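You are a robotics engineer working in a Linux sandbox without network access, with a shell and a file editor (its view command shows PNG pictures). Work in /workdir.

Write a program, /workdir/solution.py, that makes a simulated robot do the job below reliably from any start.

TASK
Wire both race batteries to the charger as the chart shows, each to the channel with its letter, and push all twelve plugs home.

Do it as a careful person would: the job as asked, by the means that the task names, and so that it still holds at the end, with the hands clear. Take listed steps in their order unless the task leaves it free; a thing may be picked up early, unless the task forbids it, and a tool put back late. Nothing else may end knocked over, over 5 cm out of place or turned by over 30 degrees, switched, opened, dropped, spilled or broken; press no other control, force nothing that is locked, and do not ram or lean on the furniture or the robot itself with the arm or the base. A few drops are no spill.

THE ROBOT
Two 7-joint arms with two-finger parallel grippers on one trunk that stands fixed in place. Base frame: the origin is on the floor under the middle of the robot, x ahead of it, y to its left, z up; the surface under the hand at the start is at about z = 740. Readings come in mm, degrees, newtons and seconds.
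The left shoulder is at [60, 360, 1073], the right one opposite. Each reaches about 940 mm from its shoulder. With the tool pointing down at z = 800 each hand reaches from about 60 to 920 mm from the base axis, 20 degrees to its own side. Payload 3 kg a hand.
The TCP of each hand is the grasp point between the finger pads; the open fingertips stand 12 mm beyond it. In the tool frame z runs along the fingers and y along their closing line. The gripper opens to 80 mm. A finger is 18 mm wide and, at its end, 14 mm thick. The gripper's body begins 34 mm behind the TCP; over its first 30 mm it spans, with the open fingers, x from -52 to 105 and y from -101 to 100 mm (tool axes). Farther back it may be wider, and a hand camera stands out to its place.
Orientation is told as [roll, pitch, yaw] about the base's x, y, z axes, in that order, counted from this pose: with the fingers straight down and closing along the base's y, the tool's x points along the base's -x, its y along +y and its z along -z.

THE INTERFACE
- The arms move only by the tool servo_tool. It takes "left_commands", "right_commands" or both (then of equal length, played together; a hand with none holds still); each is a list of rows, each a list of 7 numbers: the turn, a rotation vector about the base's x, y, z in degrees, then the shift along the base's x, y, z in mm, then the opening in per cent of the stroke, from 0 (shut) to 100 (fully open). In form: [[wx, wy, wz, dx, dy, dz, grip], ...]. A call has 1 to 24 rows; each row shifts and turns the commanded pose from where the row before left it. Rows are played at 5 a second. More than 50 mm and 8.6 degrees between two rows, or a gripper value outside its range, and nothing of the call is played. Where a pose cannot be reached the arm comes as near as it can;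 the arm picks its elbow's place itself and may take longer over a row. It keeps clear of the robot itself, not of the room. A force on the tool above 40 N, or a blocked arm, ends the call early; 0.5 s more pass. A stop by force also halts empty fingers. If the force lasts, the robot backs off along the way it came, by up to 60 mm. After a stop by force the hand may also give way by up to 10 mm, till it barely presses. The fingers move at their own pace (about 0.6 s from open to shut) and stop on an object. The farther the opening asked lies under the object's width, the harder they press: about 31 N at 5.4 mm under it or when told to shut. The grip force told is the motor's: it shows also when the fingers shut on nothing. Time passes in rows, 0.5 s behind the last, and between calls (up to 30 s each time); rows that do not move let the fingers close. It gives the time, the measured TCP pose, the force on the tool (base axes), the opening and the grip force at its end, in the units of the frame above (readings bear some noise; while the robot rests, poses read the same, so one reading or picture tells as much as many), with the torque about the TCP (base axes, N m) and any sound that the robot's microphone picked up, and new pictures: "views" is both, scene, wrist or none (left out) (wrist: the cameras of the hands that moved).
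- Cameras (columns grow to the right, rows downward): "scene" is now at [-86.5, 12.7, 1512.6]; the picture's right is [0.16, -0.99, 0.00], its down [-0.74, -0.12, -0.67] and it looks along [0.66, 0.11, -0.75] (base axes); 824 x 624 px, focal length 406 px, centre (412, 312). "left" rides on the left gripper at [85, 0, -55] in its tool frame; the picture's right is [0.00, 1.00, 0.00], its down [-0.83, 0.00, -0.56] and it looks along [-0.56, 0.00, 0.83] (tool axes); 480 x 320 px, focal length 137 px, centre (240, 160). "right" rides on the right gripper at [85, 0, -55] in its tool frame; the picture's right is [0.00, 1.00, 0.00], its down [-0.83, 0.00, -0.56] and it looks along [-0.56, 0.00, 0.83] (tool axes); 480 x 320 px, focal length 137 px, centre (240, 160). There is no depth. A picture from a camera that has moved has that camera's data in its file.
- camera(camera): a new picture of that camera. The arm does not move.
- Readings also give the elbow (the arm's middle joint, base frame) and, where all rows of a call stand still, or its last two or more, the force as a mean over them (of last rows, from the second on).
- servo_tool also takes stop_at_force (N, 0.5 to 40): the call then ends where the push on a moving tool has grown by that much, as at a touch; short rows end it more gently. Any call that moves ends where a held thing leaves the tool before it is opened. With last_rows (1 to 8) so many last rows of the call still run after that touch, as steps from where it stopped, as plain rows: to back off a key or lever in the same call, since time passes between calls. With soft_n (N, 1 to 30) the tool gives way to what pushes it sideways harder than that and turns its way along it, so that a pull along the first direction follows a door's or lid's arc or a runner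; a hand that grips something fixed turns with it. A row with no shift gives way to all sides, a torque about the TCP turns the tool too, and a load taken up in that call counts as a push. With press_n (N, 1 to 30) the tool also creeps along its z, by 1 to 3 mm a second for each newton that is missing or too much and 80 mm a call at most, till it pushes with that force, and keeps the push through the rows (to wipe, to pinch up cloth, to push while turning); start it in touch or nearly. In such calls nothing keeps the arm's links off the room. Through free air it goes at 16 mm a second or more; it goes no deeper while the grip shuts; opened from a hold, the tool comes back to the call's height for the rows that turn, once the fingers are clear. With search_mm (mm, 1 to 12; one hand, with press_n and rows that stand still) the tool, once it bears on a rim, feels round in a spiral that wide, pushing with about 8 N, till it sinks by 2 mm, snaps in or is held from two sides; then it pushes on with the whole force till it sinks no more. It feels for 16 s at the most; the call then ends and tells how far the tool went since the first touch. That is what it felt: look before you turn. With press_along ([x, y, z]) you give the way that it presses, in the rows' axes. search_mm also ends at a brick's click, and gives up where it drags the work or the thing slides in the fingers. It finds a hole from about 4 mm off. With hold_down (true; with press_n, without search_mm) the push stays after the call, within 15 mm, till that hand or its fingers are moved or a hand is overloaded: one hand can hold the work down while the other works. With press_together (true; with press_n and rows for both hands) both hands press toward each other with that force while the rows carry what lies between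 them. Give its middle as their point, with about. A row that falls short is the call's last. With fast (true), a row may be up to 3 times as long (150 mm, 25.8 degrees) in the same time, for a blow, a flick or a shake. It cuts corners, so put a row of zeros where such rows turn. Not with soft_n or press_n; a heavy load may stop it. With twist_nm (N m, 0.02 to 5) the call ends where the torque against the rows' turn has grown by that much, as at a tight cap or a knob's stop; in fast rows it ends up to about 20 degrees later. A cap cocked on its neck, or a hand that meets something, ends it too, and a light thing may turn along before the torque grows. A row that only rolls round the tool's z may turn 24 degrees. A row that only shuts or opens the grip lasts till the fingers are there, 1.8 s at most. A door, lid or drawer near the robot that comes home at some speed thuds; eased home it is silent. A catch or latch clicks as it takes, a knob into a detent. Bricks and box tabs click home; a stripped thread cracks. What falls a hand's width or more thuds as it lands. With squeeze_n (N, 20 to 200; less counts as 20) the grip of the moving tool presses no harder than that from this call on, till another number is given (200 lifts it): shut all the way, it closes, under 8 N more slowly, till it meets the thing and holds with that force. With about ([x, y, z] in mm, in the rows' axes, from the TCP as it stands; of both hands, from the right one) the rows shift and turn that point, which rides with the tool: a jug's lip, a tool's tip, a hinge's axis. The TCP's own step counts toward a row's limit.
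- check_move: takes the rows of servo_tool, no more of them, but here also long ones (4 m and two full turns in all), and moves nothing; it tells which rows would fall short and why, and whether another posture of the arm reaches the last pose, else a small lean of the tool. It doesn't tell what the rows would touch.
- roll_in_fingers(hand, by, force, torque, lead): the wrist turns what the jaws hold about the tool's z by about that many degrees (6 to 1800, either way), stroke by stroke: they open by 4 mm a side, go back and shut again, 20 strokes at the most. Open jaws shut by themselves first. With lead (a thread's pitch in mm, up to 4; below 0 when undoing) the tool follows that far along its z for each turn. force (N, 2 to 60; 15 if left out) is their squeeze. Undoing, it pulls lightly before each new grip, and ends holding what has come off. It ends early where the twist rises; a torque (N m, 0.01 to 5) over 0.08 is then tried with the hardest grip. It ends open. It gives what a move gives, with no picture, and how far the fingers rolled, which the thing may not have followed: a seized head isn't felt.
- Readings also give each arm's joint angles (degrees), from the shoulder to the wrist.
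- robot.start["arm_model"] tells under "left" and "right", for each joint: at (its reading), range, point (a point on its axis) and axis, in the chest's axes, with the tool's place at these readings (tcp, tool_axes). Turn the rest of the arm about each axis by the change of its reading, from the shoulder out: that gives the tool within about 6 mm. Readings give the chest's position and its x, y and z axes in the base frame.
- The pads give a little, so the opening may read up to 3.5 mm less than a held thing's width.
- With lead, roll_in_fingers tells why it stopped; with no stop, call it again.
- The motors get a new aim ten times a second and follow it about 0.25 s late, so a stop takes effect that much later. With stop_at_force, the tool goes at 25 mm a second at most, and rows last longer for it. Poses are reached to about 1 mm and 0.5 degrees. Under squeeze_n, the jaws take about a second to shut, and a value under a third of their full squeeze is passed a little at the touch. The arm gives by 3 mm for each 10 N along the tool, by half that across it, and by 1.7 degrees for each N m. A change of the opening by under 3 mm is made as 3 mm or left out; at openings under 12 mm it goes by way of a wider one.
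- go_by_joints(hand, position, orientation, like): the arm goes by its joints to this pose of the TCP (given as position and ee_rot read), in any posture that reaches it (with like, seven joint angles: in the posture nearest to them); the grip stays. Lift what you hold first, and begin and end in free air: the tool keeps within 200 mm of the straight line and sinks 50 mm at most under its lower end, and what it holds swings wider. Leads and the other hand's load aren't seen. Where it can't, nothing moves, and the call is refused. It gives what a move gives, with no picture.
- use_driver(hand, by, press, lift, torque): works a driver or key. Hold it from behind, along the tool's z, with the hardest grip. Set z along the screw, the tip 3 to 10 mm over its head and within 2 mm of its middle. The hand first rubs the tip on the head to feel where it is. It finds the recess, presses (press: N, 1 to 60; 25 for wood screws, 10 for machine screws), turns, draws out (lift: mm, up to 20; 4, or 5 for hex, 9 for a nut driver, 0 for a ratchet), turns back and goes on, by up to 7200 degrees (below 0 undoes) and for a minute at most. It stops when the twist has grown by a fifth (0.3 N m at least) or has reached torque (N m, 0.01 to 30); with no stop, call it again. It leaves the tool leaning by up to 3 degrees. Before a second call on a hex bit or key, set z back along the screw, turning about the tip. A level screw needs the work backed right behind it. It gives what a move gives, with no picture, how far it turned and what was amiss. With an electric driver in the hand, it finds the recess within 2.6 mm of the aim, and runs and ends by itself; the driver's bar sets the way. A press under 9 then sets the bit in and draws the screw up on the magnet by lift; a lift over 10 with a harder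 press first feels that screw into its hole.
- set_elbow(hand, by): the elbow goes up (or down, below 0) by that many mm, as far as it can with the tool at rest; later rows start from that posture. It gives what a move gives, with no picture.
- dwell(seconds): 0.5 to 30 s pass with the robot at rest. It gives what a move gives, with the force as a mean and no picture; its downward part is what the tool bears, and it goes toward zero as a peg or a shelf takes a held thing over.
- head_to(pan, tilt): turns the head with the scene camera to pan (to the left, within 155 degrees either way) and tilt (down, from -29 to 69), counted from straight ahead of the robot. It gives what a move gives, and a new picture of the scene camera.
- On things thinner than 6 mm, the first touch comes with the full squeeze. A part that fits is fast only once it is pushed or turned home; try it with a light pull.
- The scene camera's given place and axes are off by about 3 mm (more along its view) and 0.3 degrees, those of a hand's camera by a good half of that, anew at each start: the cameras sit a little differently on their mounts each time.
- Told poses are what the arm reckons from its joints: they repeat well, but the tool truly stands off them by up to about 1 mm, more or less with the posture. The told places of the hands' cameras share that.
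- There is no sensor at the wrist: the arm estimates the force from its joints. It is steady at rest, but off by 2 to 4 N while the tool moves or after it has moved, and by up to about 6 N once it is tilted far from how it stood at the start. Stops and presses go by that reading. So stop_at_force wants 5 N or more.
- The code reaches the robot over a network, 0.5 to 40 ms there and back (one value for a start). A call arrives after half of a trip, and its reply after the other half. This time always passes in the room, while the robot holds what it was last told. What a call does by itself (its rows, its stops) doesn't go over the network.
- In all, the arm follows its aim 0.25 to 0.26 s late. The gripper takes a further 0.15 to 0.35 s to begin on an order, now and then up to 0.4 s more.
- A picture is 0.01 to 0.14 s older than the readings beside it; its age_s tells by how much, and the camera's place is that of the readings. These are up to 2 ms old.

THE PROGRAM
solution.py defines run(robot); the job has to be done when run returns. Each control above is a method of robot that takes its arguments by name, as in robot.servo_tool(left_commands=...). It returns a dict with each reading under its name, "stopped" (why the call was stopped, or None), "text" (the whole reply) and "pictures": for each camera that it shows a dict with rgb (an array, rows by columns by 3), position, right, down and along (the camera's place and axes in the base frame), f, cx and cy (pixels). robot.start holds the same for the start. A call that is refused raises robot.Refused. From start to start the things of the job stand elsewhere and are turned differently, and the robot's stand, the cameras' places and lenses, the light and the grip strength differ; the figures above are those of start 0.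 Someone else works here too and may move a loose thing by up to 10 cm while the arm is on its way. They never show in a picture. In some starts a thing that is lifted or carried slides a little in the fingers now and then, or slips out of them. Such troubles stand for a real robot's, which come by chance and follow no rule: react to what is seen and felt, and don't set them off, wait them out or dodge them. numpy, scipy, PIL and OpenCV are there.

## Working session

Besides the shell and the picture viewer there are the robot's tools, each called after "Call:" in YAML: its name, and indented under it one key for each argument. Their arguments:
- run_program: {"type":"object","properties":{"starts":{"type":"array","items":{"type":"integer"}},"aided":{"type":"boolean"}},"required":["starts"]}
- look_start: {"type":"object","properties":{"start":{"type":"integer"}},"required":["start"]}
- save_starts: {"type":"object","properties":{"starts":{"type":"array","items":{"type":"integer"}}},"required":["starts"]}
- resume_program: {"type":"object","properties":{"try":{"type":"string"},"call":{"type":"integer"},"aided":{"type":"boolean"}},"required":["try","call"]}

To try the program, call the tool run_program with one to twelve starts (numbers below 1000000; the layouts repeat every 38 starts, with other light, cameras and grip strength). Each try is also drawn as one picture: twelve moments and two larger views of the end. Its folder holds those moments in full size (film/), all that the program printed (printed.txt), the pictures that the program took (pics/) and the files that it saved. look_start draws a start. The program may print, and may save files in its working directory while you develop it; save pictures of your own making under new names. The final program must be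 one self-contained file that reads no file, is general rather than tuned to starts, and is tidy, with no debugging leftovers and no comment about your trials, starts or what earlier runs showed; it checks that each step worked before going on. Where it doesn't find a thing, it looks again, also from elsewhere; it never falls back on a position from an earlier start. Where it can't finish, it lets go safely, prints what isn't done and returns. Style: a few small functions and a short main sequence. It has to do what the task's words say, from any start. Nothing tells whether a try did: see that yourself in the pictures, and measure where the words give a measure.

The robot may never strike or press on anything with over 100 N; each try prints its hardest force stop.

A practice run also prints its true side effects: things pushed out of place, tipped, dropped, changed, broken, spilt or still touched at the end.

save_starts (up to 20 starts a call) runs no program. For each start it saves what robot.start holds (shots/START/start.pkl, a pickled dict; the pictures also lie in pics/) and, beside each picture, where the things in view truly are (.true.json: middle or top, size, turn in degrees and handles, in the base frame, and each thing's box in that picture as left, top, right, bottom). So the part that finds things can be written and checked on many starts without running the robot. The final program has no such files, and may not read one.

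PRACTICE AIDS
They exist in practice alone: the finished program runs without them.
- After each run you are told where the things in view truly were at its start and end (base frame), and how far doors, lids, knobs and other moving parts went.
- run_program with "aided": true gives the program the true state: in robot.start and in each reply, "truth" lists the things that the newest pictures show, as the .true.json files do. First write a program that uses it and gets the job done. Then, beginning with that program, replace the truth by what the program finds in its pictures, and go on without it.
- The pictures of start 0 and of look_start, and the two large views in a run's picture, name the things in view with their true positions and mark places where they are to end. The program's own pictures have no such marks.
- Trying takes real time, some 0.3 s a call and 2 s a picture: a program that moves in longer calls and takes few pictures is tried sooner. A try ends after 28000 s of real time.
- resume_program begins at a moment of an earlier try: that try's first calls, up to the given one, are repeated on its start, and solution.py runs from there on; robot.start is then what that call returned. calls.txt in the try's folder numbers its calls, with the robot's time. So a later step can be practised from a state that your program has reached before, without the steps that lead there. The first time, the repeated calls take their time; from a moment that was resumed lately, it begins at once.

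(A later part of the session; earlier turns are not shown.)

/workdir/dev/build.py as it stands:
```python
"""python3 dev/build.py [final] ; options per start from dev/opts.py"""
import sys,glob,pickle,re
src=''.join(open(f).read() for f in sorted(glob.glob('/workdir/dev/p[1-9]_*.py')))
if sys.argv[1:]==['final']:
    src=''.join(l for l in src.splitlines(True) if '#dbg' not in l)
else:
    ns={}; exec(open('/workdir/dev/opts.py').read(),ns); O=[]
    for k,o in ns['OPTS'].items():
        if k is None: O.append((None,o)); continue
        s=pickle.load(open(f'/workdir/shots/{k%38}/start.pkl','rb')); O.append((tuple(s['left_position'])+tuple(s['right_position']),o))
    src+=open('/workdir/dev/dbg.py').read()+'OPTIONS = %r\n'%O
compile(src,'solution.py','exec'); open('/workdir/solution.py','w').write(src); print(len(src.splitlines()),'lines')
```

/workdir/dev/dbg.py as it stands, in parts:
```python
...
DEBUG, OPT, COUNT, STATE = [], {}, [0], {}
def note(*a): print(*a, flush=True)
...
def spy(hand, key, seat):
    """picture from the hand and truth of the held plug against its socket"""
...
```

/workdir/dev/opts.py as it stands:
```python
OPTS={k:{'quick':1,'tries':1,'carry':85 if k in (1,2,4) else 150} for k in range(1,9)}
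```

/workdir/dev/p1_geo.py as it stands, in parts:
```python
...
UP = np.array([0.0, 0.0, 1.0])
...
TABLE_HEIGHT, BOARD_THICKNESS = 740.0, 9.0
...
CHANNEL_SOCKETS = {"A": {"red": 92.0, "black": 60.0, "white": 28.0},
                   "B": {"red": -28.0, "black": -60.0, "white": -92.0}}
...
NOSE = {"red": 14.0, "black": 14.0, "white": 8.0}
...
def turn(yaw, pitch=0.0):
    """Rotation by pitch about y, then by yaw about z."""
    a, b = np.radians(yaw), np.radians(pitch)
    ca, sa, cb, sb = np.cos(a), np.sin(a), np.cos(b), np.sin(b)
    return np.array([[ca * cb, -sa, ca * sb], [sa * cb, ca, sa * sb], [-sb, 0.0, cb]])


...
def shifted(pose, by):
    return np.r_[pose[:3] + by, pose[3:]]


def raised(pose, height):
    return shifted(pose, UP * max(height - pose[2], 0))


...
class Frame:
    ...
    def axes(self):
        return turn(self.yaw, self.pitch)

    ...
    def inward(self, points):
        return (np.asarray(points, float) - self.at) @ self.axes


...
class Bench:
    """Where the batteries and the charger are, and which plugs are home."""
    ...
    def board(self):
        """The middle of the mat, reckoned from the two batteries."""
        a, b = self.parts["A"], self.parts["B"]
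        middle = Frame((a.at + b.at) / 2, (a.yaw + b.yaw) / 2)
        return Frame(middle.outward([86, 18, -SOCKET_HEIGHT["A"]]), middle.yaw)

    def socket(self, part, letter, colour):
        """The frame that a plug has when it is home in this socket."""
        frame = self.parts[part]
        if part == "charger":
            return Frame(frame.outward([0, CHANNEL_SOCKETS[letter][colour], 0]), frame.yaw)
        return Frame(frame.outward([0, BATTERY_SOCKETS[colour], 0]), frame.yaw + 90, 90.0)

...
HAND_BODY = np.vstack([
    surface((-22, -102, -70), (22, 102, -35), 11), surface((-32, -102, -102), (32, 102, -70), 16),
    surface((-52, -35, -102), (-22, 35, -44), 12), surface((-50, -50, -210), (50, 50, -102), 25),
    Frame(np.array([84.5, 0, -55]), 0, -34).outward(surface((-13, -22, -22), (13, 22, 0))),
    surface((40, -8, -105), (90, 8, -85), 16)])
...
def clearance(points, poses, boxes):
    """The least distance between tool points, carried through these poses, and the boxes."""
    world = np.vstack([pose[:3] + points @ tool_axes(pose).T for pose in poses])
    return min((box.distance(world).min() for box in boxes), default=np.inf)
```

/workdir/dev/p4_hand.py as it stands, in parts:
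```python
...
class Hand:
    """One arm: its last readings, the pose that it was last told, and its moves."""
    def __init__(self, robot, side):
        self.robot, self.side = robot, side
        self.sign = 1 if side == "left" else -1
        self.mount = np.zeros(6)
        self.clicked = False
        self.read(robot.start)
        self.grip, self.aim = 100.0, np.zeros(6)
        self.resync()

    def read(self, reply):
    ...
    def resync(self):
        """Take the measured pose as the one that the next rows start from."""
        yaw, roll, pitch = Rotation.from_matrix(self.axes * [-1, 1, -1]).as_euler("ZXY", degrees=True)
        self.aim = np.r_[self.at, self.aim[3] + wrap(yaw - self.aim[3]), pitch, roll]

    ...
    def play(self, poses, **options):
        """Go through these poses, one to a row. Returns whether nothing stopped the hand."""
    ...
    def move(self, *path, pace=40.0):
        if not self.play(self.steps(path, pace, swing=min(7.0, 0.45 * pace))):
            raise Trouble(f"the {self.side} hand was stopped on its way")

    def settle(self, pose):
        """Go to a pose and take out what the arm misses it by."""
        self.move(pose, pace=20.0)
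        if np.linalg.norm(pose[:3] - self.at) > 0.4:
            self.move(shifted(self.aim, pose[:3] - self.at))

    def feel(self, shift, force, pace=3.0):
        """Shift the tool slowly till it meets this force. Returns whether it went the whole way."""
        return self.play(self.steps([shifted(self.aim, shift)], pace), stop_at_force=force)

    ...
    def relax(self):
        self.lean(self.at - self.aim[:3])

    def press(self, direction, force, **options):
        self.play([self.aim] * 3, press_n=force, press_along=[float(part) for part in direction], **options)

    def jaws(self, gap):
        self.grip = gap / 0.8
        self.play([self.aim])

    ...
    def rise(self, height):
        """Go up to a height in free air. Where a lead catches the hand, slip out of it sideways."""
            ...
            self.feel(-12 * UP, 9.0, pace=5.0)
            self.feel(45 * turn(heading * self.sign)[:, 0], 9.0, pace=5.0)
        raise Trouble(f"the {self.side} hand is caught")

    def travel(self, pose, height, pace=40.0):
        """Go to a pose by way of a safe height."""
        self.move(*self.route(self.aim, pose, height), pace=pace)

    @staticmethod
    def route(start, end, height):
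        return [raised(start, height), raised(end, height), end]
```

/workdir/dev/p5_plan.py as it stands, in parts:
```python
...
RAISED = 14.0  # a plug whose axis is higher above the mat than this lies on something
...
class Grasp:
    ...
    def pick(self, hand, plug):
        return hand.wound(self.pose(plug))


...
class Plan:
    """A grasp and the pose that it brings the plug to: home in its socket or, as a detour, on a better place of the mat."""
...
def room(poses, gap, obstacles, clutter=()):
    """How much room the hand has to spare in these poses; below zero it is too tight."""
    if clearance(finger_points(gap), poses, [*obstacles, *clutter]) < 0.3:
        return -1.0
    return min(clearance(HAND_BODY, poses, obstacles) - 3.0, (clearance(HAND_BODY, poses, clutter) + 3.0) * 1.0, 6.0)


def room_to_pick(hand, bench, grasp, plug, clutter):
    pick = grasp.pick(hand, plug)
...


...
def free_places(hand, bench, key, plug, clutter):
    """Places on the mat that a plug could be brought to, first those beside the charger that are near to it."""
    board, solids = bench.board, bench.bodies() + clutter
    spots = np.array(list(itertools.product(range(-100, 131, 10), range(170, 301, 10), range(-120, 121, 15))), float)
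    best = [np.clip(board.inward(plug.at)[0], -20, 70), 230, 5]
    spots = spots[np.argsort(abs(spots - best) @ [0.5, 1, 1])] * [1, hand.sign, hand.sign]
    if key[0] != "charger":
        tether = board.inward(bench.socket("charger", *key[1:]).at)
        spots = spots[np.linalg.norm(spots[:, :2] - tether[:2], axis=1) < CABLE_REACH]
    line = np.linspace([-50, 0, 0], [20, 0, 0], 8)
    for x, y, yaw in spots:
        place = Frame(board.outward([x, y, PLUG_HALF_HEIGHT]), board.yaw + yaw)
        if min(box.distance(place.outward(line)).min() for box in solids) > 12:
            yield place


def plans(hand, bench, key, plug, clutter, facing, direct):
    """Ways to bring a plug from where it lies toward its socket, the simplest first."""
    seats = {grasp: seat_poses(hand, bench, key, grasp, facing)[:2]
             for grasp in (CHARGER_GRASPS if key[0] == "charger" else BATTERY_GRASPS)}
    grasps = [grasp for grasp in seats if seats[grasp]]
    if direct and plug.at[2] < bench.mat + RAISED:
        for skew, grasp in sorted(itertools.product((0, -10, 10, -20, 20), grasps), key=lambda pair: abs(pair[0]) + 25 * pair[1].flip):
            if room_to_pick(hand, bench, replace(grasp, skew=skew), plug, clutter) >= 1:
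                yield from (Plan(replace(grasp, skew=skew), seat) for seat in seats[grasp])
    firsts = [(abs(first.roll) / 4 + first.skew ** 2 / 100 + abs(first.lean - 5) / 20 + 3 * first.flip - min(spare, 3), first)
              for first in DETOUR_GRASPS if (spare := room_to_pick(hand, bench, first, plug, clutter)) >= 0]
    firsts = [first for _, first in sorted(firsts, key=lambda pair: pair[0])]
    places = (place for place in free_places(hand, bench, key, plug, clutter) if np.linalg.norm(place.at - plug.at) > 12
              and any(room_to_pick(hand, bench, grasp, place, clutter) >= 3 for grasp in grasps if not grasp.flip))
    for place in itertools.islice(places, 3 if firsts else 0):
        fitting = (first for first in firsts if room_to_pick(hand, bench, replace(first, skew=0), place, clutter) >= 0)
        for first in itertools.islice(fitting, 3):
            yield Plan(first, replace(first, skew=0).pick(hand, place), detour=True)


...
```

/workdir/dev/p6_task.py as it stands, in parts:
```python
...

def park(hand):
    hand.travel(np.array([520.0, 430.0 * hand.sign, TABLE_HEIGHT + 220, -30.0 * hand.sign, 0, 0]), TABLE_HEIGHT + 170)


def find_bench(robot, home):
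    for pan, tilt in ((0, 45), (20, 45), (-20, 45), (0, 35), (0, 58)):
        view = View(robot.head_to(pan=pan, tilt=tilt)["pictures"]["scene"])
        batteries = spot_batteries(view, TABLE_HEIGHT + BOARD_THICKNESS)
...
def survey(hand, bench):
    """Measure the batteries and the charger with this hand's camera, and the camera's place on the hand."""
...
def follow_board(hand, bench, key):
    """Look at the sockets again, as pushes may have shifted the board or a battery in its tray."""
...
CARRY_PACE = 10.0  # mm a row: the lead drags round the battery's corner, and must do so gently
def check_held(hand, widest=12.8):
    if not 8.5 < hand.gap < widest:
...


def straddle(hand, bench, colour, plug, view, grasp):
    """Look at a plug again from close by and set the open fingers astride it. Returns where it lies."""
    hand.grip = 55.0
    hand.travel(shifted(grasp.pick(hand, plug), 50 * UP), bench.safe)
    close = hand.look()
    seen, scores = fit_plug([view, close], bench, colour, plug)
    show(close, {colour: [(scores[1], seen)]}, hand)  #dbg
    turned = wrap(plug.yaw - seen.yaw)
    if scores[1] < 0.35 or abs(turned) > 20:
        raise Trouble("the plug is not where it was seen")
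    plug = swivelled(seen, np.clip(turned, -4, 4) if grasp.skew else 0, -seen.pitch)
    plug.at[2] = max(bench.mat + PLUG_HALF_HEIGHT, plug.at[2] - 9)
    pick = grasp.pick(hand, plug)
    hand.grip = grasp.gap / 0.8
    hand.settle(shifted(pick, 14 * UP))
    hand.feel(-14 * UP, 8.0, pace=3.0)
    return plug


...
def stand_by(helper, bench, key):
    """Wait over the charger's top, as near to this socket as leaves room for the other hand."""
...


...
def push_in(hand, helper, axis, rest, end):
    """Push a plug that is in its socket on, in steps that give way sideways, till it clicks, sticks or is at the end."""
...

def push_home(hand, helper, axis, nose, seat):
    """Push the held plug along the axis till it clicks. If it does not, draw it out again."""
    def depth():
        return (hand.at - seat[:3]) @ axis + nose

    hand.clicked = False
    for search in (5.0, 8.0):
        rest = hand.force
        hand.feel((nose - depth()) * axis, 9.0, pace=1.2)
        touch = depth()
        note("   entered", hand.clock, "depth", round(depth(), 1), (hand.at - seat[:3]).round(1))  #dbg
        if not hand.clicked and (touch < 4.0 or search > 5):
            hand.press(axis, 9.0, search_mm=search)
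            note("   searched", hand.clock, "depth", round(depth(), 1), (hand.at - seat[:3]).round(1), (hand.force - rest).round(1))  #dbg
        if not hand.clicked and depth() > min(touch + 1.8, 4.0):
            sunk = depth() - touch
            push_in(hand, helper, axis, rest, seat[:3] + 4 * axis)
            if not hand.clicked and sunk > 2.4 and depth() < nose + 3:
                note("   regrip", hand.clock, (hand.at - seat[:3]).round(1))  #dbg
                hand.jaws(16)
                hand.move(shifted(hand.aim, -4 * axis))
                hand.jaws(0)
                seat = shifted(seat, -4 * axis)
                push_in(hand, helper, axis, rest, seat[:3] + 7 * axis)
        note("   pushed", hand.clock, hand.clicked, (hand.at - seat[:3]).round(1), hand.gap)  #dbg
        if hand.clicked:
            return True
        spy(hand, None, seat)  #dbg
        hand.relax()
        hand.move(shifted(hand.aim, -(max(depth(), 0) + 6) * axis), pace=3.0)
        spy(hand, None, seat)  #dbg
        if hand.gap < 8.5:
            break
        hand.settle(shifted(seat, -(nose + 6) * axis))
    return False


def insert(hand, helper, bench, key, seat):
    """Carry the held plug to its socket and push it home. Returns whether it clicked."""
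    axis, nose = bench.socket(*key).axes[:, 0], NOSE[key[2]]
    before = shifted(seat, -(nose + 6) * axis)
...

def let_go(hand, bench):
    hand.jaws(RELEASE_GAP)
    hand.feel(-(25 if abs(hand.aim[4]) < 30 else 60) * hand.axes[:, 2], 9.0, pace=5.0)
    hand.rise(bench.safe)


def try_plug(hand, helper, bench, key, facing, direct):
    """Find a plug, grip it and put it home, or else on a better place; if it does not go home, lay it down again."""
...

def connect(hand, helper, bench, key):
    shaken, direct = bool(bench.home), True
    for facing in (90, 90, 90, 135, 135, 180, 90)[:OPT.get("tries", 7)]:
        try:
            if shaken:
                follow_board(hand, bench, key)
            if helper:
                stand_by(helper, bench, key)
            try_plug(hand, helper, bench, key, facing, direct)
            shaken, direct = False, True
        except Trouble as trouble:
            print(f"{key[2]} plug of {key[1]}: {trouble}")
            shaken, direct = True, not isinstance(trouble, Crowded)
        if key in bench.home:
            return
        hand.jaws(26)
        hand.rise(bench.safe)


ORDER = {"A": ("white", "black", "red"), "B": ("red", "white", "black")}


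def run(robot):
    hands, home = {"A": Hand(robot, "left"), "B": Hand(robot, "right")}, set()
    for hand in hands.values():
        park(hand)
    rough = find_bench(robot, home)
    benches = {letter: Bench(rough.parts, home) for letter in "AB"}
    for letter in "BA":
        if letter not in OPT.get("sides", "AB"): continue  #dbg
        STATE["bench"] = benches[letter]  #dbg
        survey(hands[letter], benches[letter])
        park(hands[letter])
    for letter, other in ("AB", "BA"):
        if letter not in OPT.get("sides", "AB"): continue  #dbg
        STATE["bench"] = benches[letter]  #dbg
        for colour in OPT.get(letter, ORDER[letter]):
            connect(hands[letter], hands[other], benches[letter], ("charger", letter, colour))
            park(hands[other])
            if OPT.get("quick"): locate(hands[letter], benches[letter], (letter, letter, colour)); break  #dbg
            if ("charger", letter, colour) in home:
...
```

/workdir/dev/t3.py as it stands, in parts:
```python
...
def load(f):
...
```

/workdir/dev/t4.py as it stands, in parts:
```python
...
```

```bash
cd /workdir; python3 - <<'E'
p='dev/p5_plan.py'; s=open(p).read()
s=s.replace("(clearance(HAND_BODY, poses, clutter) + 3.0) * 1.0, 6.0)","clearance(HAND_BODY, poses, clutter) + 3.0, 6.0)")
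s=s.replace("best = [np.clip(board.inward(plug.at)[0], -20, 70), 230, 5]","best = [np.clip(board.inward(plug.at)[0], -10, 30), 230, 15]")
old=s[s.index("    if direct and plug.at[2]"):s.index("    firsts = [(abs")]
new='''    if direct and plug.at[2] < bench.mat + RAISED:
        picks = [(abs(skew) / 10 + 3 * grasp.flip - min(spare, 4) / 2, skew, grasp) for skew in (0, -10, 10, -20, 20) for grasp in grasps
                 if (spare := room_to_pick(hand, bench, replace(grasp, skew=skew), plug, clutter)) >= 1]
        for _, skew, grasp in sorted(picks, key=lambda pick: pick[0]):
            yield from (Plan(replace(grasp, skew=skew), seat) for seat in seats[grasp])
'''
s=s.replace(old,new)
s=s.replace("and any(room_to_pick(hand, bench, grasp, place, clutter) >= 3 for grasp in grasps if not grasp.flip))","and any(room_to_pick(hand, bench, grasp, place, clutter) >= 1.5 for grasp in grasps if not grasp.flip))")
open(p,'w').write(s)

p='dev/p4_hand.py'; s=open(p).read()
s=s.replace('''    def press(self, direction, force, **options):
        self.play([self.aim] * 3, press_n=force, press_along=[float(part) for part in direction], **options)
''','''    def search(self, direction):
        """Bear on a face and feel round for a hole in it."""
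        self.play([self.aim] * 3, press_n=9.0, press_along=direction.tolist(), search_mm=5.0)

    def waggle(self, direction):
        """Press lightly while circling a little, to work a thing past the rim of its hole."""
        across = np.linalg.svd([direction])[2][1:]
        ring = [shifted(self.aim, 0.7 * turn(angle)[:2, 0] @ across) for angle in range(0, 720, 60)]
        self.play(ring + [self.aim], press_n=10.0, press_along=direction.tolist())
''')
s=s.replace('''        self.read(robot.start)
''','''        self.posture = list(robot.start[f"{side}_joint angles"])
        self.read(robot.start)
''')
s=s.replace('''    @staticmethod
    def route''','''    def unwind(self, pose):
        """Go to an upright pose by the joints, in a posture like the first."""
        self.read(self.robot.go_by_joints(hand=self.side, position=pose[:3].tolist(), orientation=[0.0, 0.0, float(pose[3])], like=self.posture))
        self.aim = pose
        self.resync()

    @staticmethod
    def route''')
open(p,'w').write(s)

p='dev/p6_task.py'; s=open(p).read()
s=s.replace('''def park(hand):
    hand.travel(np.array([520.0, 430.0 * hand.sign, TABLE_HEIGHT + 220, -30.0 * hand.sign, 0, 0]), TABLE_HEIGHT + 170)
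''','''def park(hand):
    pose = np.array([520.0, 430.0 * hand.sign, TABLE_HEIGHT + 220, -30.0 * hand.sign, 0, 0])
    try:
        hand.travel(pose, TABLE_HEIGHT + 170)
    except Trouble:
        hand.unwind(pose)
''')
s=s.replace("hand.travel(shifted(grasp.pick(hand, plug), 50 * UP), bench.safe)","hand.travel(shifted(replace(grasp, lean=0, roll=0).pick(hand, plug), 50 * UP), bench.safe)")
old=s[s.index("def push_home("):s.index("def let_go(")]
new='''def push_home(hand, helper, axis, nose, seat):
    """Push the held plug along the axis till it clicks. If it does not, draw it out again."""
    def depth():
        return (hand.at - seat[:3]) @ axis + nose

    hand.clicked = False
    for _ in range(3):
        rest = hand.force
        hand.feel((nose - depth()) * axis, 9.0, pace=1.2)
        note("   entered", hand.clock, "depth", round(depth(), 1), (hand.at - seat[:3]).round(1))  #dbg
        seat = shifted(seat, min(depth() + 2.5, 0) * axis)  # an early touch shows that the plug stands farther out
        touch = depth()
        for work in (hand.search, hand.waggle):
            if not hand.clicked and depth() < 4.0:
                work(axis)
                note("  ", work.__name__, hand.clock, "depth", round(depth(), 1), (hand.at - seat[:3]).round(1), (hand.force - rest).round(1))  #dbg
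        if not hand.clicked and depth() > min(touch + 1.8, 4.0):
            sunk = depth() - touch
            push_in(hand, helper, axis, rest, seat[:3] + 4 * axis)
            if not hand.clicked and sunk > 2.4 and depth() < nose + 3:
                note("   regrip", hand.clock, (hand.at - seat[:3]).round(1))  #dbg
                hand.jaws(16)
                hand.move(shifted(hand.aim, -4 * axis))
                hand.jaws(0)
                seat = shifted(seat, -4 * axis)
                push_in(hand, helper, axis, rest, seat[:3] + 7 * axis)
        note("   pushed", hand.clock, hand.clicked, (hand.at - seat[:3]).round(1), hand.gap)  #dbg
        if hand.clicked:
            return True
        spy(hand, None, seat)  #dbg
        slid = depth() > nose + 2
        hand.relax()
        hand.move(shifted(hand.aim, -(max(depth(), 0) + 6) * axis), pace=3.0)
        spy(hand, None, seat)  #dbg
        if slid or hand.gap < 8.5:
            break
        hand.settle(shifted(seat, -(nose + 6) * axis))
    return False


def carry(hand, bench, key, over):
    """Bring the held plug over its socket by a way on which its lead does not hook round a battery.

    The lead of an inner charger socket has to cross the battery, so it goes high and turns last, to come down on top.
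    """
    lifted = raised(hand.aim, bench.mat + 85)
    if key[0] != "charger":
        hand.move(lifted, pace=25.0)
    elif abs(CHANNEL_SOCKETS[key[1]][key[2]]) < 45:
        high = raised(over, bench.mat + 150)
        hand.move(raised(lifted, high[2]), pace=25.0)
        hand.move(np.r_[high[:3], lifted[3:]], high, pace=15.0)
    else:
        ahead = max(bench.board.inward(lifted[:3])[0] + 30, 0)
        hand.move(lifted, shifted(lifted, -ahead * bench.board.axes[:, 0]), pace=25.0)
    hand.move(over, pace=CARRY_PACE)


def insert(hand, helper, bench, key, seat):
    """Carry the held plug to its socket and push it home. Returns whether it clicked."""
    axis, nose = bench.socket(*key).axes[:, 0], NOSE[key[2]]
    before = shifted(seat, -(nose + 6) * axis)
    carry(hand, bench, key, shifted(before, 45 * UP - 6 * axis))
    check_held(hand)
    hand.move(shifted(before, -6 * axis), pace=CARRY_PACE)
    hand.settle(before)
    check_held(hand)
    spy(hand, key, seat)  #dbg
    return push_home(hand, helper, axis, nose, seat)


'''
s=s.replace(old,new)
old=s[s.index("def connect("):]
new='''def connect(hand, helper, bench, key):
    """Put one plug home, trying anew with a fresh look after each trouble."""
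    shaken, direct = bool(bench.home), True
    for facing in (90, 90, 90, 135, 135, 180, 90, 135):
        try:
            if shaken:
                follow_board(hand, bench, key)
            if helper:
                stand_by(helper, bench, key)
            try_plug(hand, helper, bench, key, facing, direct)
            shaken, direct = False, True
        except Trouble as trouble:
            print(f"{key[2]} plug of {key[1]}: {trouble}")
            shaken, direct = True, not isinstance(trouble, Crowded)
        if key in bench.home:
            break
        hand.jaws(26)
        hand.rise(bench.safe)
    if helper:
        park(helper)


ORDER = {"A": ("white", "black", "red"), "B": ("red", "white", "black")}


def wire(hand, helper, bench, letter):
    """Wire one battery, lead by lead."""
    for colour in ORDER[letter]:
        at_charger, at_battery = ("charger", letter, colour), (letter, letter, colour)
        if at_charger not in bench.home:
            connect(hand, helper, bench, at_charger)
        if at_charger in bench.home and at_battery not in bench.home:
            connect(hand, None, bench, at_battery)
    follow_board(hand, bench, (letter, letter, "white"))  #dbg
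    park(hand)


def run(robot):
    hands, home = {"A": Hand(robot, "left"), "B": Hand(robot, "right")}, set()
    for hand in hands.values():
        park(hand)
    rough = find_bench(robot, home)
    benches = {letter: Bench(rough.parts, home) for letter in "AB"}
    for letter in "BA":
        if letter not in OPT.get("sides", "AB"): continue  #dbg
        STATE["bench"] = benches[letter]  #dbg
        survey(hands[letter], benches[letter])
        park(hands[letter])
    for letter, other in ("AB", "BA"):
        if letter not in OPT.get("sides", "AB"): continue  #dbg
        STATE["bench"] = benches[letter]  #dbg
        wire(hands[letter], hands[other], benches[letter], letter)
    print("home:", len(home))
'''
s=s.replace(old,new)
open(p,'w').write(s)
E
echo "OPTS={None:{}}" > dev/opts.py; python3 dev/build.py; python3 dev/t4.py | sed 's/array//g; s/False/F/g; s/True/T/g; s/  */ /g'; python3 - <<'E'
import pickle; s=pickle.load(open('/workdir/shots/1/start.pkl','rb')); print([k for k in s])
E
```

```text
1175 lines
('A', 'A', 'white') 16 168 33 -> ((0, F, -8, 0, 0.0), ([ 8., 228., 17.]), ([15., 0., -8.]), T) 0.20
('A', 'A', 'white') 14 142 34 -> ((15, F, -8, -15, 0.0), ([ 5., 228., 19.]), ([ 15., -15., -8.]), T) 0.10
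('A', 'A', 'white') 20 160 25 -> ((15, F, -8, 0, 0.0), ([ 15., 228., 19.]), ([ 15., -15., -8.]), T) 0.20
('A', 'A', 'white') 10 230 5 -> ((30, F, 0.0, 0, 3), ([-86., 73., 46.]), ([90., 57., 0.]), F) 0.02
('A', 'A', 'white') 10 222 20 -> ((30, F, 0.0, -20, 3), ([-86., 73., 46.]), ([90., 57., 0.]), F) 0.02
('A', 'A', 'white') 0 225 -10 -> ((30, F, 0.0, -10, 3), ([-86., 73., 46.]), ([90., 57., 0.]), F) 0.02
('A', 'A', 'black') 72 211 8 -> ((0, F, -8, 0, 0.0), ([ 18., 228., 17.]), ([15., 0., -8.]), T) 0.27
('A', 'A', 'black') 53 184 16 -> ((0, F, -8, 0, 0.0), ([ 18., 228., 17.]), ([15., 0., -8.]), T) 0.28
('A', 'A', 'black') 14 174 33 -> ((0, F, -8, 0, 0.0), ([ 8., 228., 17.]), ([15., 0., -8.]), T) 0.28
('A', 'A', 'black') 50 230 5 -> ((20, F, 0.0, 0, 0.0), ([-95., 32., 42.]), ([180., 67., 0.]), F) 0.09
('A', 'A', 'black') 50 225 20 -> ((15, F, 0.0, 0, 0.0), ([-95., 32., 41.]), ([180., 72., 0.]), F) 0.09
('A', 'A', 'red') -33 209 32 -> ((20, F, 0.0, 0, 0.0), ([-86., 105., 42.]), ([90., 67., 0.]), F) 0.16
('A', 'A', 'red') -41 190 15 -> ((20, F, 0.0, 0, 0.0), ([-86., 105., 42.]), ([90., 67., 0.]), F) 0.16
('B', 'B', 'red') 14 -142 -34 -> ((15, F, 8, 15, 0.0), ([ 5., -228., 19.]), ([-15., -15., 8.]), T) 0.28
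('B', 'B', 'red') 22 -149 -33 -> ((15, F, 8, 15, 0.0), ([ 15., -228., 19.]), ([-15., -15., 8.]), T) 0.27
('B', 'B', 'red') 10 -230 -5 -> ((20, F, 0.0, 0, 0.0), ([-94., -73., 42.]), ([-150., 67., 0.]), F) 0.19
('B', 'B', 'red') 10 -222 -20 -> ((20, F, 0.0, 0, 0.0), ([-94., -73., 42.]), ([-150., 67., 0.]), F) 0.19
('B', 'B', 'white') 42 -199 -12 -> ((25, F, 0.0, 20, 0.0), ([ -86., -109., 42.]), ([-90., 62., 0.]), F) 0.07
('B', 'B', 'white') 37 -191 -11 -> ((25, F, 0.0, 20, 0.0), ([ -86., -109., 42.]), ([-90., 62., 0.]), F) 0.10
('B', 'B', 'white') 70 -191 -8 -> ((0, F, 8, 0, 0.0), ([ 18., -228., 17.]), ([-15., 0., 8.]), T) 0.43
('B', 'B', 'black') 24 -188 -24 -> ((0, F, 8, 0, 0.0), ([ 18., -228., 17.]), ([-15., 0., 8.]), T) 0.62
('B', 'B', 'black') -31 -184 -10 -> ((20, F, 0.0, 0, 0.0), ([ -86., -141., 42.]), ([-90., 67., 0.]), F) 0.25
['stopped', 'text', 'clock', 'left_position', 'left_ee_rot', 'left_wrist_force', 'left_torque', 'left_finger_gap', 'left_gripper_force', 'left_joint angles', 'left_elbow', 'right_position', 'right_ee_rot', 'right_wrist_force', 'right_torque', 'right_finger_gap', 'right_gripper_force', 'right_joint angles', 'right_elbow', 'chest position', 'chest axes', 'head pan, tilt', 'pictures', 'arm_model']
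```

Call:
run_program:
  starts: [11,12,13,14,15,16]
  aided: true

```text
start 11: the program ran to its end; ended at 1078 s after 654 calls; force stops 8, the hardest at 42 N; side effects: none; picture: runs/034_start11/film.png
truly, at the start (base frame, mm): red lead middle [593.0, 254.0, 752.0]; red plug middle [574.0, 160.0, 754.0], turned -178.0 degrees; red plug middle [616.0, 161.0, 754.0], turned -179.0 degrees; white lead middle [691.0, 257.0, 752.0]; white plug middle [672.0, 166.0, 754.0], turned -178.0 degrees; white plug middle [714.0, 167.0, 754.0], turned -179.0 degrees; black lead middle [789.0, 260.0, 752.0]; black plug middle [770.0, 165.0, 754.0], turned -178.0 degrees; black plug middle [812.0, 167.0, 754.0], turned -179.0 degrees; black lead middle [609.0, -362.0, 752.0]; black plug middle [586.0, -269.0, 754.0], turned 1.0 degrees; black plug middle [628.0, -267.0, 754.0], turned 2.0 degrees; red lead middle [707.0, -359.0, 752.0]; red plug middle [684.0, -266.0, 754.0], turned 1.0 degrees; red plug middle [726.0, -265.0, 754.0], turned 2.0 degrees; white lead middle [805.0, -356.0, 752.0]
truly, at the end (base frame, mm): red lead middle [599.0, 19.0, 796.0]; red plug middle [713.0, 40.0, 781.0], turned -88.0 degrees; red plug middle [607.0, 42.0, 784.0], turned -2.0 degrees; white lead middle [606.0, -45.0, 783.0]; white plug middle [714.0, -25.0, 781.0], turned -85.0 degrees; white plug middle [607.0, 9.0, 787.0], turned 1.0 degrees; black lead middle [602.0, -11.0, 789.0]; black plug middle [716.0, 8.0, 781.0], turned -88.0 degrees; black plug middle [609.0, -22.0, 784.0], turned 89.0 degrees; black lead middle [612.0, -152.0, 804.0]; black plug middle [720.0, -112.0, 781.0], turned -88.0 degrees; black plug middle [615.0, -187.0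, 784.0], turned -178.0 degrees; red lead middle [629.0, -130.0, 775.0]; red plug middle [719.0, -80.0, 781.0], turned -88.0 degrees; red plug middle [718.0, -197.0, 757.0], turned -114.0 degrees; white lead middle [625.0, -99.0, 796.0]
 step [-0.9  0.1 -0. ] [-8.  -1.5  0.8]
   pushed 986.3 True [-0.7  0.1 -0.1] 11.1
follow 1000.6 2 [0.3 0.  0. ] 0.0
  see#77 1000.6 
  see#78 1005.1 r 0.85 (16 -143 6) h-31 p0 e(-1 1 -2) | b 0.78 (13 -181 5) h-22 p-0 e(-0 0 -0)
plan ('B', 'B', 'black') (15, False, 8, 0, 0.0) [   5. -228.   19.] [-13. -15.   8.] True
  see#79 1012.4 b 0.81 (13 -181 6) h-20 p5 e(0 -0 -0)
  see#80 1032.5 r 0.83 (16 -143 5) h-31 p-0 e(-1 1 -2) | b 0.99 (12 -227 5) h-39 p0 e(1 -0 -0)
plan ('B', 'B', 'black') (15, False, 0.0, 0, 0.0) [ -86. -141.   41.] [-88.  72.   0.] False
  see#81 1040.1 b 0.79 (12 -227 5) h-39 p5 e(1 -1 -1)
   gripped 1045.3 11.1 [ 0.5 -0.  -0. ]
  see#82 1054.7 
   held: truth-want [-0.  0.  1.] tilt 0 yaw -178.0
   entered 1058.6 depth 9.6 [0.1 0.6 4.4]
     step [0.2 0.5 4.3] [-1.   1.   8.7]
     step [0.2 0.5 3.1] [-2.3  0.4 14.3]
     step [ 0.2  0.5 -0.5] [-1.9  1.5  5.3]
   pushed 1061.5 True [ 0.2  0.5 -0.5] 11.1
follow 1074.7 1 [ 0.  -0.4  0. ] 0.0
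  see#83 1074.7 
home: 11

start 12: the program ran to its end; ended at 1184 s after 697 calls; force stops 8, the hardest at 43 N; side effects: none; picture: runs/034_start12/film.png
truly, at the start (base frame, mm): red lead middle [607.0, 337.0, 752.0]; red plug middle [584.0, 244.0, 754.0], turned 179.0 degrees; red plug middle [626.0, 243.0, 754.0], turned 179.0 degrees; white lead middle [705.0, 336.0, 752.0]; white plug middle [683.0, 246.0, 754.0], turned 179.0 degrees; white plug middle [724.0, 245.0, 754.0], turned 179.0 degrees; black lead middle [803.0, 334.0, 752.0]; black plug middle [780.0, 241.0, 754.0], turned 179.0 degrees; black plug middle [822.0, 240.0, 754.0], turned 179.0 degrees; black lead middle [597.0, -279.0, 752.0]; black plug middle [577.0, -185.0, 754.0], turned -1.0 degrees; black plug middle [619.0, -186.0, 754.0], turned -1.0 degrees; red lead middle [695.0, -280.0, 752.0]; red plug middle [675.0, -186.0, 754.0], turned -1.0 degrees; red plug middle [717.0, -187.0, 754.0], turned -1.0 degrees; white lead middle [793.0, -282.0, 752.0]
truly, at the end (base frame, mm): red lead middle [608.0, 147.0, 767.0]; red plug middle [721.0, 118.0, 781.0], turned -91.0 degrees; red plug middle [672.0, 213.0, 755.0], turned -77.0 degrees; white lead middle [619.0, 105.0, 775.0]; white plug middle [717.0, 54.0, 781.0], turned -92.0 degrees; white plug middle [682.0, 197.0, 759.0], turned -53.0 degrees; black lead middle [651.0, 27.0, 785.0]; black plug middle [721.0, 86.0, 781.0], turned -90.0 degrees; black plug middle [612.0, 59.0, 785.0], turned 74.0 degrees; black lead middle [611.0, -69.0, 805.0]; black plug middle [719.0, -35.0, 781.0], turned -90.0 degrees; black plug middle [612.0, -105.0, 784.0], turned -177.0 degrees; red lead middle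 [626.0, -49.0, 775.0]; red plug middle [719.0, -3.0, 781.0], turned -90.0 degrees; red plug middle [712.0, -114.0, 757.0], turned -111.0 degrees; white lead middle [624.0, -33.0, 791.0]
 90 yaw -90.0
   entered 1109.2 depth 8.7 [-5.3  0.  -0.3]
   hold 1114.3 [ 7.4 -0.2 17.9]
     step [-5.4  0.  -0.4] [-8.5 -1.4 -2.4]
     step [-3.9  0.4 -0.6] [-13.9  -3.4  -1.4]
     step [-0.3  0.1 -0.6] [-8.8 -1.8 -0.7]
   pushed 1117.2 True [-0.2  0.  -0.7] 11.1
follow 1132.0 2 [0.4 1.2 0. ] -0.2
  see#94 1132.0 
  see#95 1136.5 r 0.82 (13 -138 6) h-29 p-0 e(-1 2 -2) | b 0.89 (13 -195 5) h-27 p-0 e(-0 -1 1)
plan ('B', 'B', 'black') (25, False, 0.0, 20, 0.0) [ -86. -141.   42.] [-91.  62.   0.] False
  see#96 1143.4 b 0.74 (14 -195 5) h-27 p-0 e(0 -1 0)
   gripped 1150.8 11.1 [ 0.3 -0.  -0.4]
  see#97 1161.4 
   held: truth-want [ 0.  1. -3.] tilt 2 yaw -177.0
   entered 1164.9 depth 6.1 [0.1 0.  7.9]
     step [ 0.2 -0.2  7.9] [-0.8  0.1  9.1]
     step [ 0.2 -0.3  7.5] [-1.   0.5  9.7]
     step [-0.  -0.3  7. ] [-1.7 -0.5 13. ]
     step [-0.  -0.2  3.6] [-1.6 -0.2  7.7]
   pushed 1168.5 True [-0.  -0.3  3.5] 11.1
follow 1181.2 1 [-0.2 -1.7  0. ] 0.0
  see#98 1181.2 
home: 9

start 13: the program ran to its end; ended at 1042 s after 659 calls; force stops 2, the hardest at 40 N; side effects: none; picture: runs/034_start13/film.png
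truly, at the start (base frame, mm): red lead middle [660.0, 306.0, 752.0]; red plug middle [639.0, 212.0, 754.0], turned 179.0 degrees; red plug middle [681.0, 212.0, 754.0], turned 179.0 degrees; white lead middle [759.0, 305.0, 752.0]; white plug middle [737.0, 214.0, 754.0], turned 179.0 degrees; white plug middle [779.0, 214.0, 754.0], turned 179.0 degrees; black lead middle [856.0, 303.0, 752.0]; black plug middle [835.0, 210.0, 754.0], turned 179.0 degrees; black plug middle [877.0, 209.0, 754.0], turned 179.0 degrees; black lead middle [654.0, -311.0, 752.0]; black plug middle [634.0, -217.0, 754.0], turned -1.0 degrees; black plug middle [676.0, -217.0, 754.0], turned -1.0 degrees; red lead middle [752.0, -312.0, 752.0]; red plug middle [732.0, -218.0, 754.0], turned -1.0 degrees; red plug middle [774.0, -218.0, 754.0], turned -1.0 degrees; white lead middle [850.0, -313.0, 752.0]
truly, at the end (base frame, mm): red lead middle [660.0, 69.0, 796.0]; red plug middle [776.0, 86.0, 781.0], turned -90.0 degrees; red plug middle [668.0, 91.0, 784.0], turned -1.0 degrees; white lead middle [661.0, 17.0, 774.0]; white plug middle [772.0, 21.0, 781.0], turned -87.0 degrees; white plug middle [668.0, 59.0, 787.0], turned -3.0 degrees; black lead middle [661.0, 41.0, 787.0]; black plug middle [776.0, 54.0, 781.0], turned -90.0 degrees; black plug middle [667.0, 27.0, 784.0], turned 83.0 degrees; black lead middle [659.0, -91.0, 792.0]; black plug middle [776.0, -66.0, 781.0], turned -90.0 degrees; black plug middle [667.0, -137.0, 784.0], turned 180.0 degrees; red lead middle [667.0, -27.0, 801.0]; red plug middle [775.0, -34.0, 781.0], turned -90.0 degrees; red plug middle [667.0, -74.0, 784.0], turned 91.0 degrees; white lead middle [817.0, -301.0, 752.0]
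1.3  1.4]
     step [ 1.2 -0.6 -0.2] [-9.6 -2.1  2.2]
   pushed 975.1 True [ 1.2 -0.7 -0.3] 10.9
follow 989.3 3 [0.4 0.1 0. ] 0.3
  see#75 989.3 
  see#76 993.8 b 0.94 (-26 -184 6) h-10 p-0 e(-0 1 0) | w 0.92 (63 -201 5) h95 p0 e(42 -228 -26) | w 0.87 (77 -212 6) h74 p0 e(57 -239 -26)
plan ('B', 'B', 'black') (20, False, 0.0, 0, 0.0) [ -86. -141.   42.] [-91.  67.   0.] False
  see#77 1000.8 b 0.98 (-26 -185 6) h-10 p-1 e(-1 1 0)
   gripped 1005.5 10.9 [ 0.  -0.   0.4]
  see#78 1016.3 
   held: truth-want [-0.  1. -2.] tilt 3 yaw 179.0
   entered 1020.2 depth 7.1 [ 0.6 -0.4  6.9]
     step [ 0.6 -0.3  6.9] [-1.2 -0.4  6.8]
     step [ 0.8 -0.3  6.3] [-2.8 -1.4 12.4]
     step [ 0.9 -0.7  5.6] [-1.7 -2.2 16.3]
     step [ 0.9 -0.7  5.3] [-1.  -1.9 14.6]
     step [ 0.8 -0.7  4.6] [-2.6 -1.4 19.4]
     step [ 0.9 -0.6  4.3] [-3.5 -3.3 20.7]
     step [ 1.1 -1.2  0.3] [-3.6 -5.2 20.2]
   pushed 1026.0 True [ 0.8 -1.2  0.4] 10.9
follow 1039.2 2 [0.3 0.  0. ] 0.0
  see#79 1039.2 
home: 10

start 14: the program ran to its end; ended at 1030 s after 612 calls; force stops 8, the hardest at 40 N; side effects: none; picture: runs/034_start14/film.png
truly, at the start (base frame, mm): red lead middle [588.0, 436.0, 752.0]; red plug middle [569.0, 342.0, 754.0], turned -179.0 degrees; red plug middle [611.0, 343.0, 754.0], turned -179.0 degrees; white lead middle [686.0, 438.0, 752.0]; white plug middle [667.0, 347.0, 754.0], turned -179.0 degrees; white plug middle [709.0, 348.0, 754.0], turned -179.0 degrees; black lead middle [784.0, 440.0, 752.0]; black plug middle [765.0, 345.0, 754.0], turned -179.0 degrees; black plug middle [807.0, 346.0, 754.0], turned -179.0 degrees; black lead middle [599.0, -180.0, 752.0]; black plug middle [576.0, -87.0, 754.0], turned 1.0 degrees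; black plug middle [618.0, -86.0, 754.0], turned 1.0 degrees; red lead middle [697.0, -178.0, 752.0]; red plug middle [674.0, -85.0, 754.0], turned 1.0 degrees; red plug middle [716.0, -84.0, 754.0], turned 1.0 degrees; white lead middle [795.0, -177.0, 752.0]
truly, at the end (base frame, mm): red lead middle [598.0, 201.0, 799.0]; red plug middle [712.0, 222.0, 781.0], turned -88.0 degrees; red plug middle [604.0, 224.0, 784.0], turned 2.0 degrees; white lead middle [600.0, 149.0, 775.0]; white plug middle [710.0, 157.0, 781.0], turned -86.0 degrees; white plug middle [605.0, 192.0, 787.0], turned 1.0 degrees; black lead middle [598.0, 172.0, 790.0]; black plug middle [713.0, 190.0, 781.0], turned -88.0 degrees; black plug middle [606.0, 159.0, 784.0], turned 91.0 degrees; black lead middle [610.0, 24.0, 804.0]; black plug middle [612.0, -5.0, 784.0], turned -178.0 degrees; red lead middle [626.0, 49.0, 776.0]; red plug middle [715.0, 102.0, 781.0], turned -88.0 degrees; red plug middle [714.0, -16.0, 757.0], turned -109.0 degrees; white lead middle [625.0, 81.0, 796.0]; white plug middle [715.0, 38.0, 781.0], turned -90.0 degrees
   step [-1.9  0.8 -0.4] [-6.7 -1.4  1.9]
   pushed 937.9 True [-1.8  0.7 -0.5] 11.4
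follow 951.8 2 [0.3 0.1 0. ] 0.0
  see#71 951.8 
  see#72 956.3 r 0.93 (16 -144 5) h-26 p-0 e(-0 0 -2) | b 0.95 (16 -194 5) h-28 p0 e(0 -0 -1)
plan ('B', 'B', 'black') (0, False, 8, 0, 0.0) [   8. -228.   17.] [-14.   0.   8.] True
  see#73 964.0 b 0.90 (16 -194 5) h-27 p3 e(0 -0 -1)
  see#74 985.4 r 0.92 (16 -144 5) h-26 p-0 e(-0 1 -2) | b 1.01 (13 -225 5) h-38 p0 e(0 -0 -1)
plan ('B', 'B', 'black') (15, False, 0.0, 0, 0.0) [ -86. -141.   41.] [-88.  72.   0.] False
  see#75 993.0 b 0.93 (13 -225 5) h-37 p1 e(0 -0 -1)
   gripped 997.4 11.4 [1.1 0.  0.5]
  see#76 1006.8 
   held: truth-want [-0.  1. -0.] tilt 1 yaw -178.0
   entered 1010.9 depth 8.6 [-0.3  0.9  5.4]
     step [-0.3  1.1  5.4] [-0.5 -0.3  7.6]
     step [-0.3  0.7  4.5] [-2.  -1.5 13.1]
     step [-0.2  0.7  0.5] [-0.2  0.1  8.3]
   pushed 1013.8 True [-0.2  0.7  0.5] 11.4
follow 1026.2 1 [ 0.2 -0.2  0. ] 0.0
  see#77 1026.2 
home: 11

start 15: the program ran to its end; ended at 878 s after 535 calls; force stops 8, the hardest at 40 N; side effects: none; picture: runs/034_start15/film.png
truly, at the start (base frame, mm): red lead middle [595.0, 297.0, 752.0]; red plug middle [576.0, 203.0, 754.0], turned -179.0 degrees; red plug middle [618.0, 204.0, 754.0], turned -179.0 degrees; white lead middle [693.0, 299.0, 752.0]; white plug middle [674.0, 208.0, 754.0], turned -179.0 degrees; white plug middle [716.0, 209.0, 754.0], turned -179.0 degrees; black lead middle [790.0, 302.0, 752.0]; black plug middle [772.0, 208.0, 754.0], turned -179.0 degrees; black plug middle [814.0, 209.0, 754.0], turned -179.0 degrees; black lead middle [611.0, -319.0, 752.0]; black plug middle [587.0, -226.0, 754.0], turned 1.0 degrees; black plug middle [629.0, -225.0, 754.0], turned 1.0 degrees; red lead middle [709.0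, -317.0, 752.0]; red plug middle [685.0, -224.0, 754.0], turned 1.0 degrees; red plug middle [727.0, -223.0, 754.0], turned 1.0 degrees; white lead middle [806.0, -314.0, 752.0]
truly, at the end (base frame, mm): red lead middle [601.0, 62.0, 797.0]; red plug middle [716.0, 81.0, 781.0], turned -88.0 degrees; red plug middle [609.0, 84.0, 784.0], turned 1.0 degrees; white lead middle [603.0, 10.0, 774.0]; white plug middle [714.0, 16.0, 781.0], turned -84.0 degrees; white plug middle [609.0, 52.0, 787.0], turned 0.0 degrees; black lead middle [602.0, 30.0, 790.0]; black plug middle [717.0, 50.0, 781.0], turned -89.0 degrees; black plug middle [610.0, 20.0, 784.0], turned 88.0 degrees; black lead middle [612.0, -110.0, 805.0]; black plug middle [615.0, -145.0, 784.0], turned -178.0 degrees; red lead middle [630.0, -89.0, 775.0]; red plug middle [718.0, -39.0, 781.0], turned -88.0 degrees; red plug middle [719.0, -156.0, 757.0], turned -117.0 degrees; white lead middle [625.0, -58.0, 796.0]; white plug middle [717.0, -101.0, 781.0], turned -92.0 degrees
]
   pushed 784.9 True [-0.4 -0.2 -0.9] 10.9
follow 799.0 2 [0.7 0.5 0. ] 0.3
  see#59 799.0 
  see#60 803.4 r 0.78 (18 -145 6) h-33 p-0 e(0 2 -2) | b 0.59 (9 -195 5) h-30 p-0 e(1 -1 -0)
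plan ('B', 'B', 'black') (0, False, 8, 0, 0.0) [   8. -228.   17.] [-13.   0.   8.] True
  see#61 811.7 b 0.70 (10 -195 4) h-29 p6 e(1 -1 -1)
  see#62 831.8 r 0.76 (18 -145 5) h-33 p-0 e(1 2 -2) | b 0.76 (12 -225 5) h-38 p0 e(1 -0 -0)
plan ('B', 'B', 'black') (15, False, 0.0, 0, 0.0) [ -86. -141.   41.] [-88.  72.   0.] False
  see#63 839.8 b 0.72 (12 -225 4) h-37 p7 e(2 -1 -2)
   gripped 844.5 10.9 [ 0.7  0.  -0. ]
  see#64 853.7 
   held: truth-want [ 0. -0.  2.] tilt 1 yaw -179.0
   entered 857.3 depth 6.2 [-0.4 -0.3  7.8]
     step [-0.1 -0.3  5.1] [-1.6 -0.2  1.8]
     step [-0.2 -0.4  3.5] [-1.4 -0.6  6.9]
     step [-0.3 -0.3  2. ] [-2.7  0.8  8.5]
     step [-0.3 -0.  -2.1] [-4.3 -1.7  9.7]
   pushed 860.9 True [-0.3  0.1 -2. ] 10.9
follow 875.1 1 [-0.1 -0.2  0. ] 0.0
  see#65 875.1 
home: 11

start 16: the program ran to its end; ended at 1340 s after 871 calls; force stops 1, the hardest at 40 N; side effects: none; picture: runs/034_start16/film.png
truly, at the start (base frame, mm): red lead middle [595.0, 357.0, 752.0]; red plug middle [576.0, 263.0, 754.0], turned -179.0 degrees; red plug middle [618.0, 264.0, 754.0], turned -179.0 degrees; white lead middle [694.0, 359.0, 752.0]; white plug middle [674.0, 268.0, 754.0], turned -179.0 degrees; white plug middle [716.0, 268.0, 754.0], turned -179.0 degrees; black lead middle [791.0, 360.0, 752.0]; black plug middle [772.0, 266.0, 754.0], turned -179.0 degrees; black plug middle [814.0, 266.0, 754.0], turned -179.0 degrees; black lead middle [604.0, -259.0, 752.0]; black plug middle [581.0, -166.0, 754.0], turned 1.0 degrees; black plug middle [623.0, -165.0, 754.0], turned 1.0 degrees; red lead middle [702.0, -258.0, 752.0]; red plug middle [679.0, -164.0, 754.0], turned 1.0 degrees; red plug middle [721.0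, -164.0, 754.0], turned 1.0 degrees; white lead middle [800.0, -256.0, 752.0]
truly, at the end (base frame, mm): red lead middle [626.0, 95.0, 806.0]; red plug middle [713.0, 143.0, 781.0], turned -89.0 degrees; red plug middle [605.0, 146.0, 784.0], turned -1.0 degrees; white lead middle [619.0, 126.0, 776.0]; white plug middle [711.0, 79.0, 781.0], turned -90.0 degrees; white plug middle [697.0, 199.0, 758.0], turned -65.0 degrees; black lead middle [612.0, 108.0, 803.0]; black plug middle [713.0, 111.0, 781.0], turned -89.0 degrees; black plug middle [561.0, 172.0, 770.0], turned -9.0 degrees; black lead middle [608.0, -54.0, 802.0]; black plug middle [715.0, -9.0, 781.0], turned -89.0 degrees; black plug middle [609.0, -83.0, 784.0], turned -179.0 degrees; red lead middle [610.0, 37.0, 791.0]; red plug middle [715.0, 23.0, 781.0], turned -89.0 degrees; red plug middle [607.0, -19.0, 784.0], turned 108.0 degrees; white lead middle [599.0, -35.0, 789.0]
2.1 -0.1 -0.2] [-8.8 -2.4 -1.8]
     step [ 0.5 -0.2 -0.1] [-12.2  -5.6   0.9]
   pushed 1249.7 True [ 0.5 -0.2 -0.2] 11.2
follow 1263.3 1 [0.2 0.1 0. ] 0.0
  see#95 1263.3 
  see#96 1267.8 b 0.93 (16 -192 5) h-28 p0 e(-1 1 0)
plan ('B', 'B', 'black') (0, False, 8, 0, 0.0) [   8. -228.   17.] [-14.   0.   8.] True
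  see#97 1275.2 b 0.96 (16 -192 5) h-27 p2 e(-1 1 -0)
  see#98 1295.2 b 1.10 (14 -224 6) h-38 p0 e(-1 1 0)
plan ('B', 'B', 'black') (15, False, 0.0, 0, 0.0) [ -86. -141.   41.] [-89.  72.   0.] False
  see#99 1302.7 b 0.94 (14 -224 6) h-38 p1 e(-1 1 0)
   gripped 1307.3 11.2 [1.1 0.  0. ]
  see#100 1316.5 
   held: truth-want [ 0.  1. -1.] tilt 3 yaw -179.0
   entered 1320.3 depth 7.8 [-0.  -0.1  6.2]
     step [-0.  -0.2  6.1] [-3.3 -1.2  7.6]
     step [ 0.2 -0.3  5.1] [-3.9 -0.6 12.7]
     step [-0.2 -0.1  4.1] [-1.8 -0.4 14.6]
     step [ 0.4 -0.3  0.2] [-1.7  0.2  7.7]
   pushed 1323.9 True [ 0.4 -0.1  0.3] 11.2
follow 1336.6 0 [0. 0. 0.] 0.0
  see#101 1336.6 
home: 10
```

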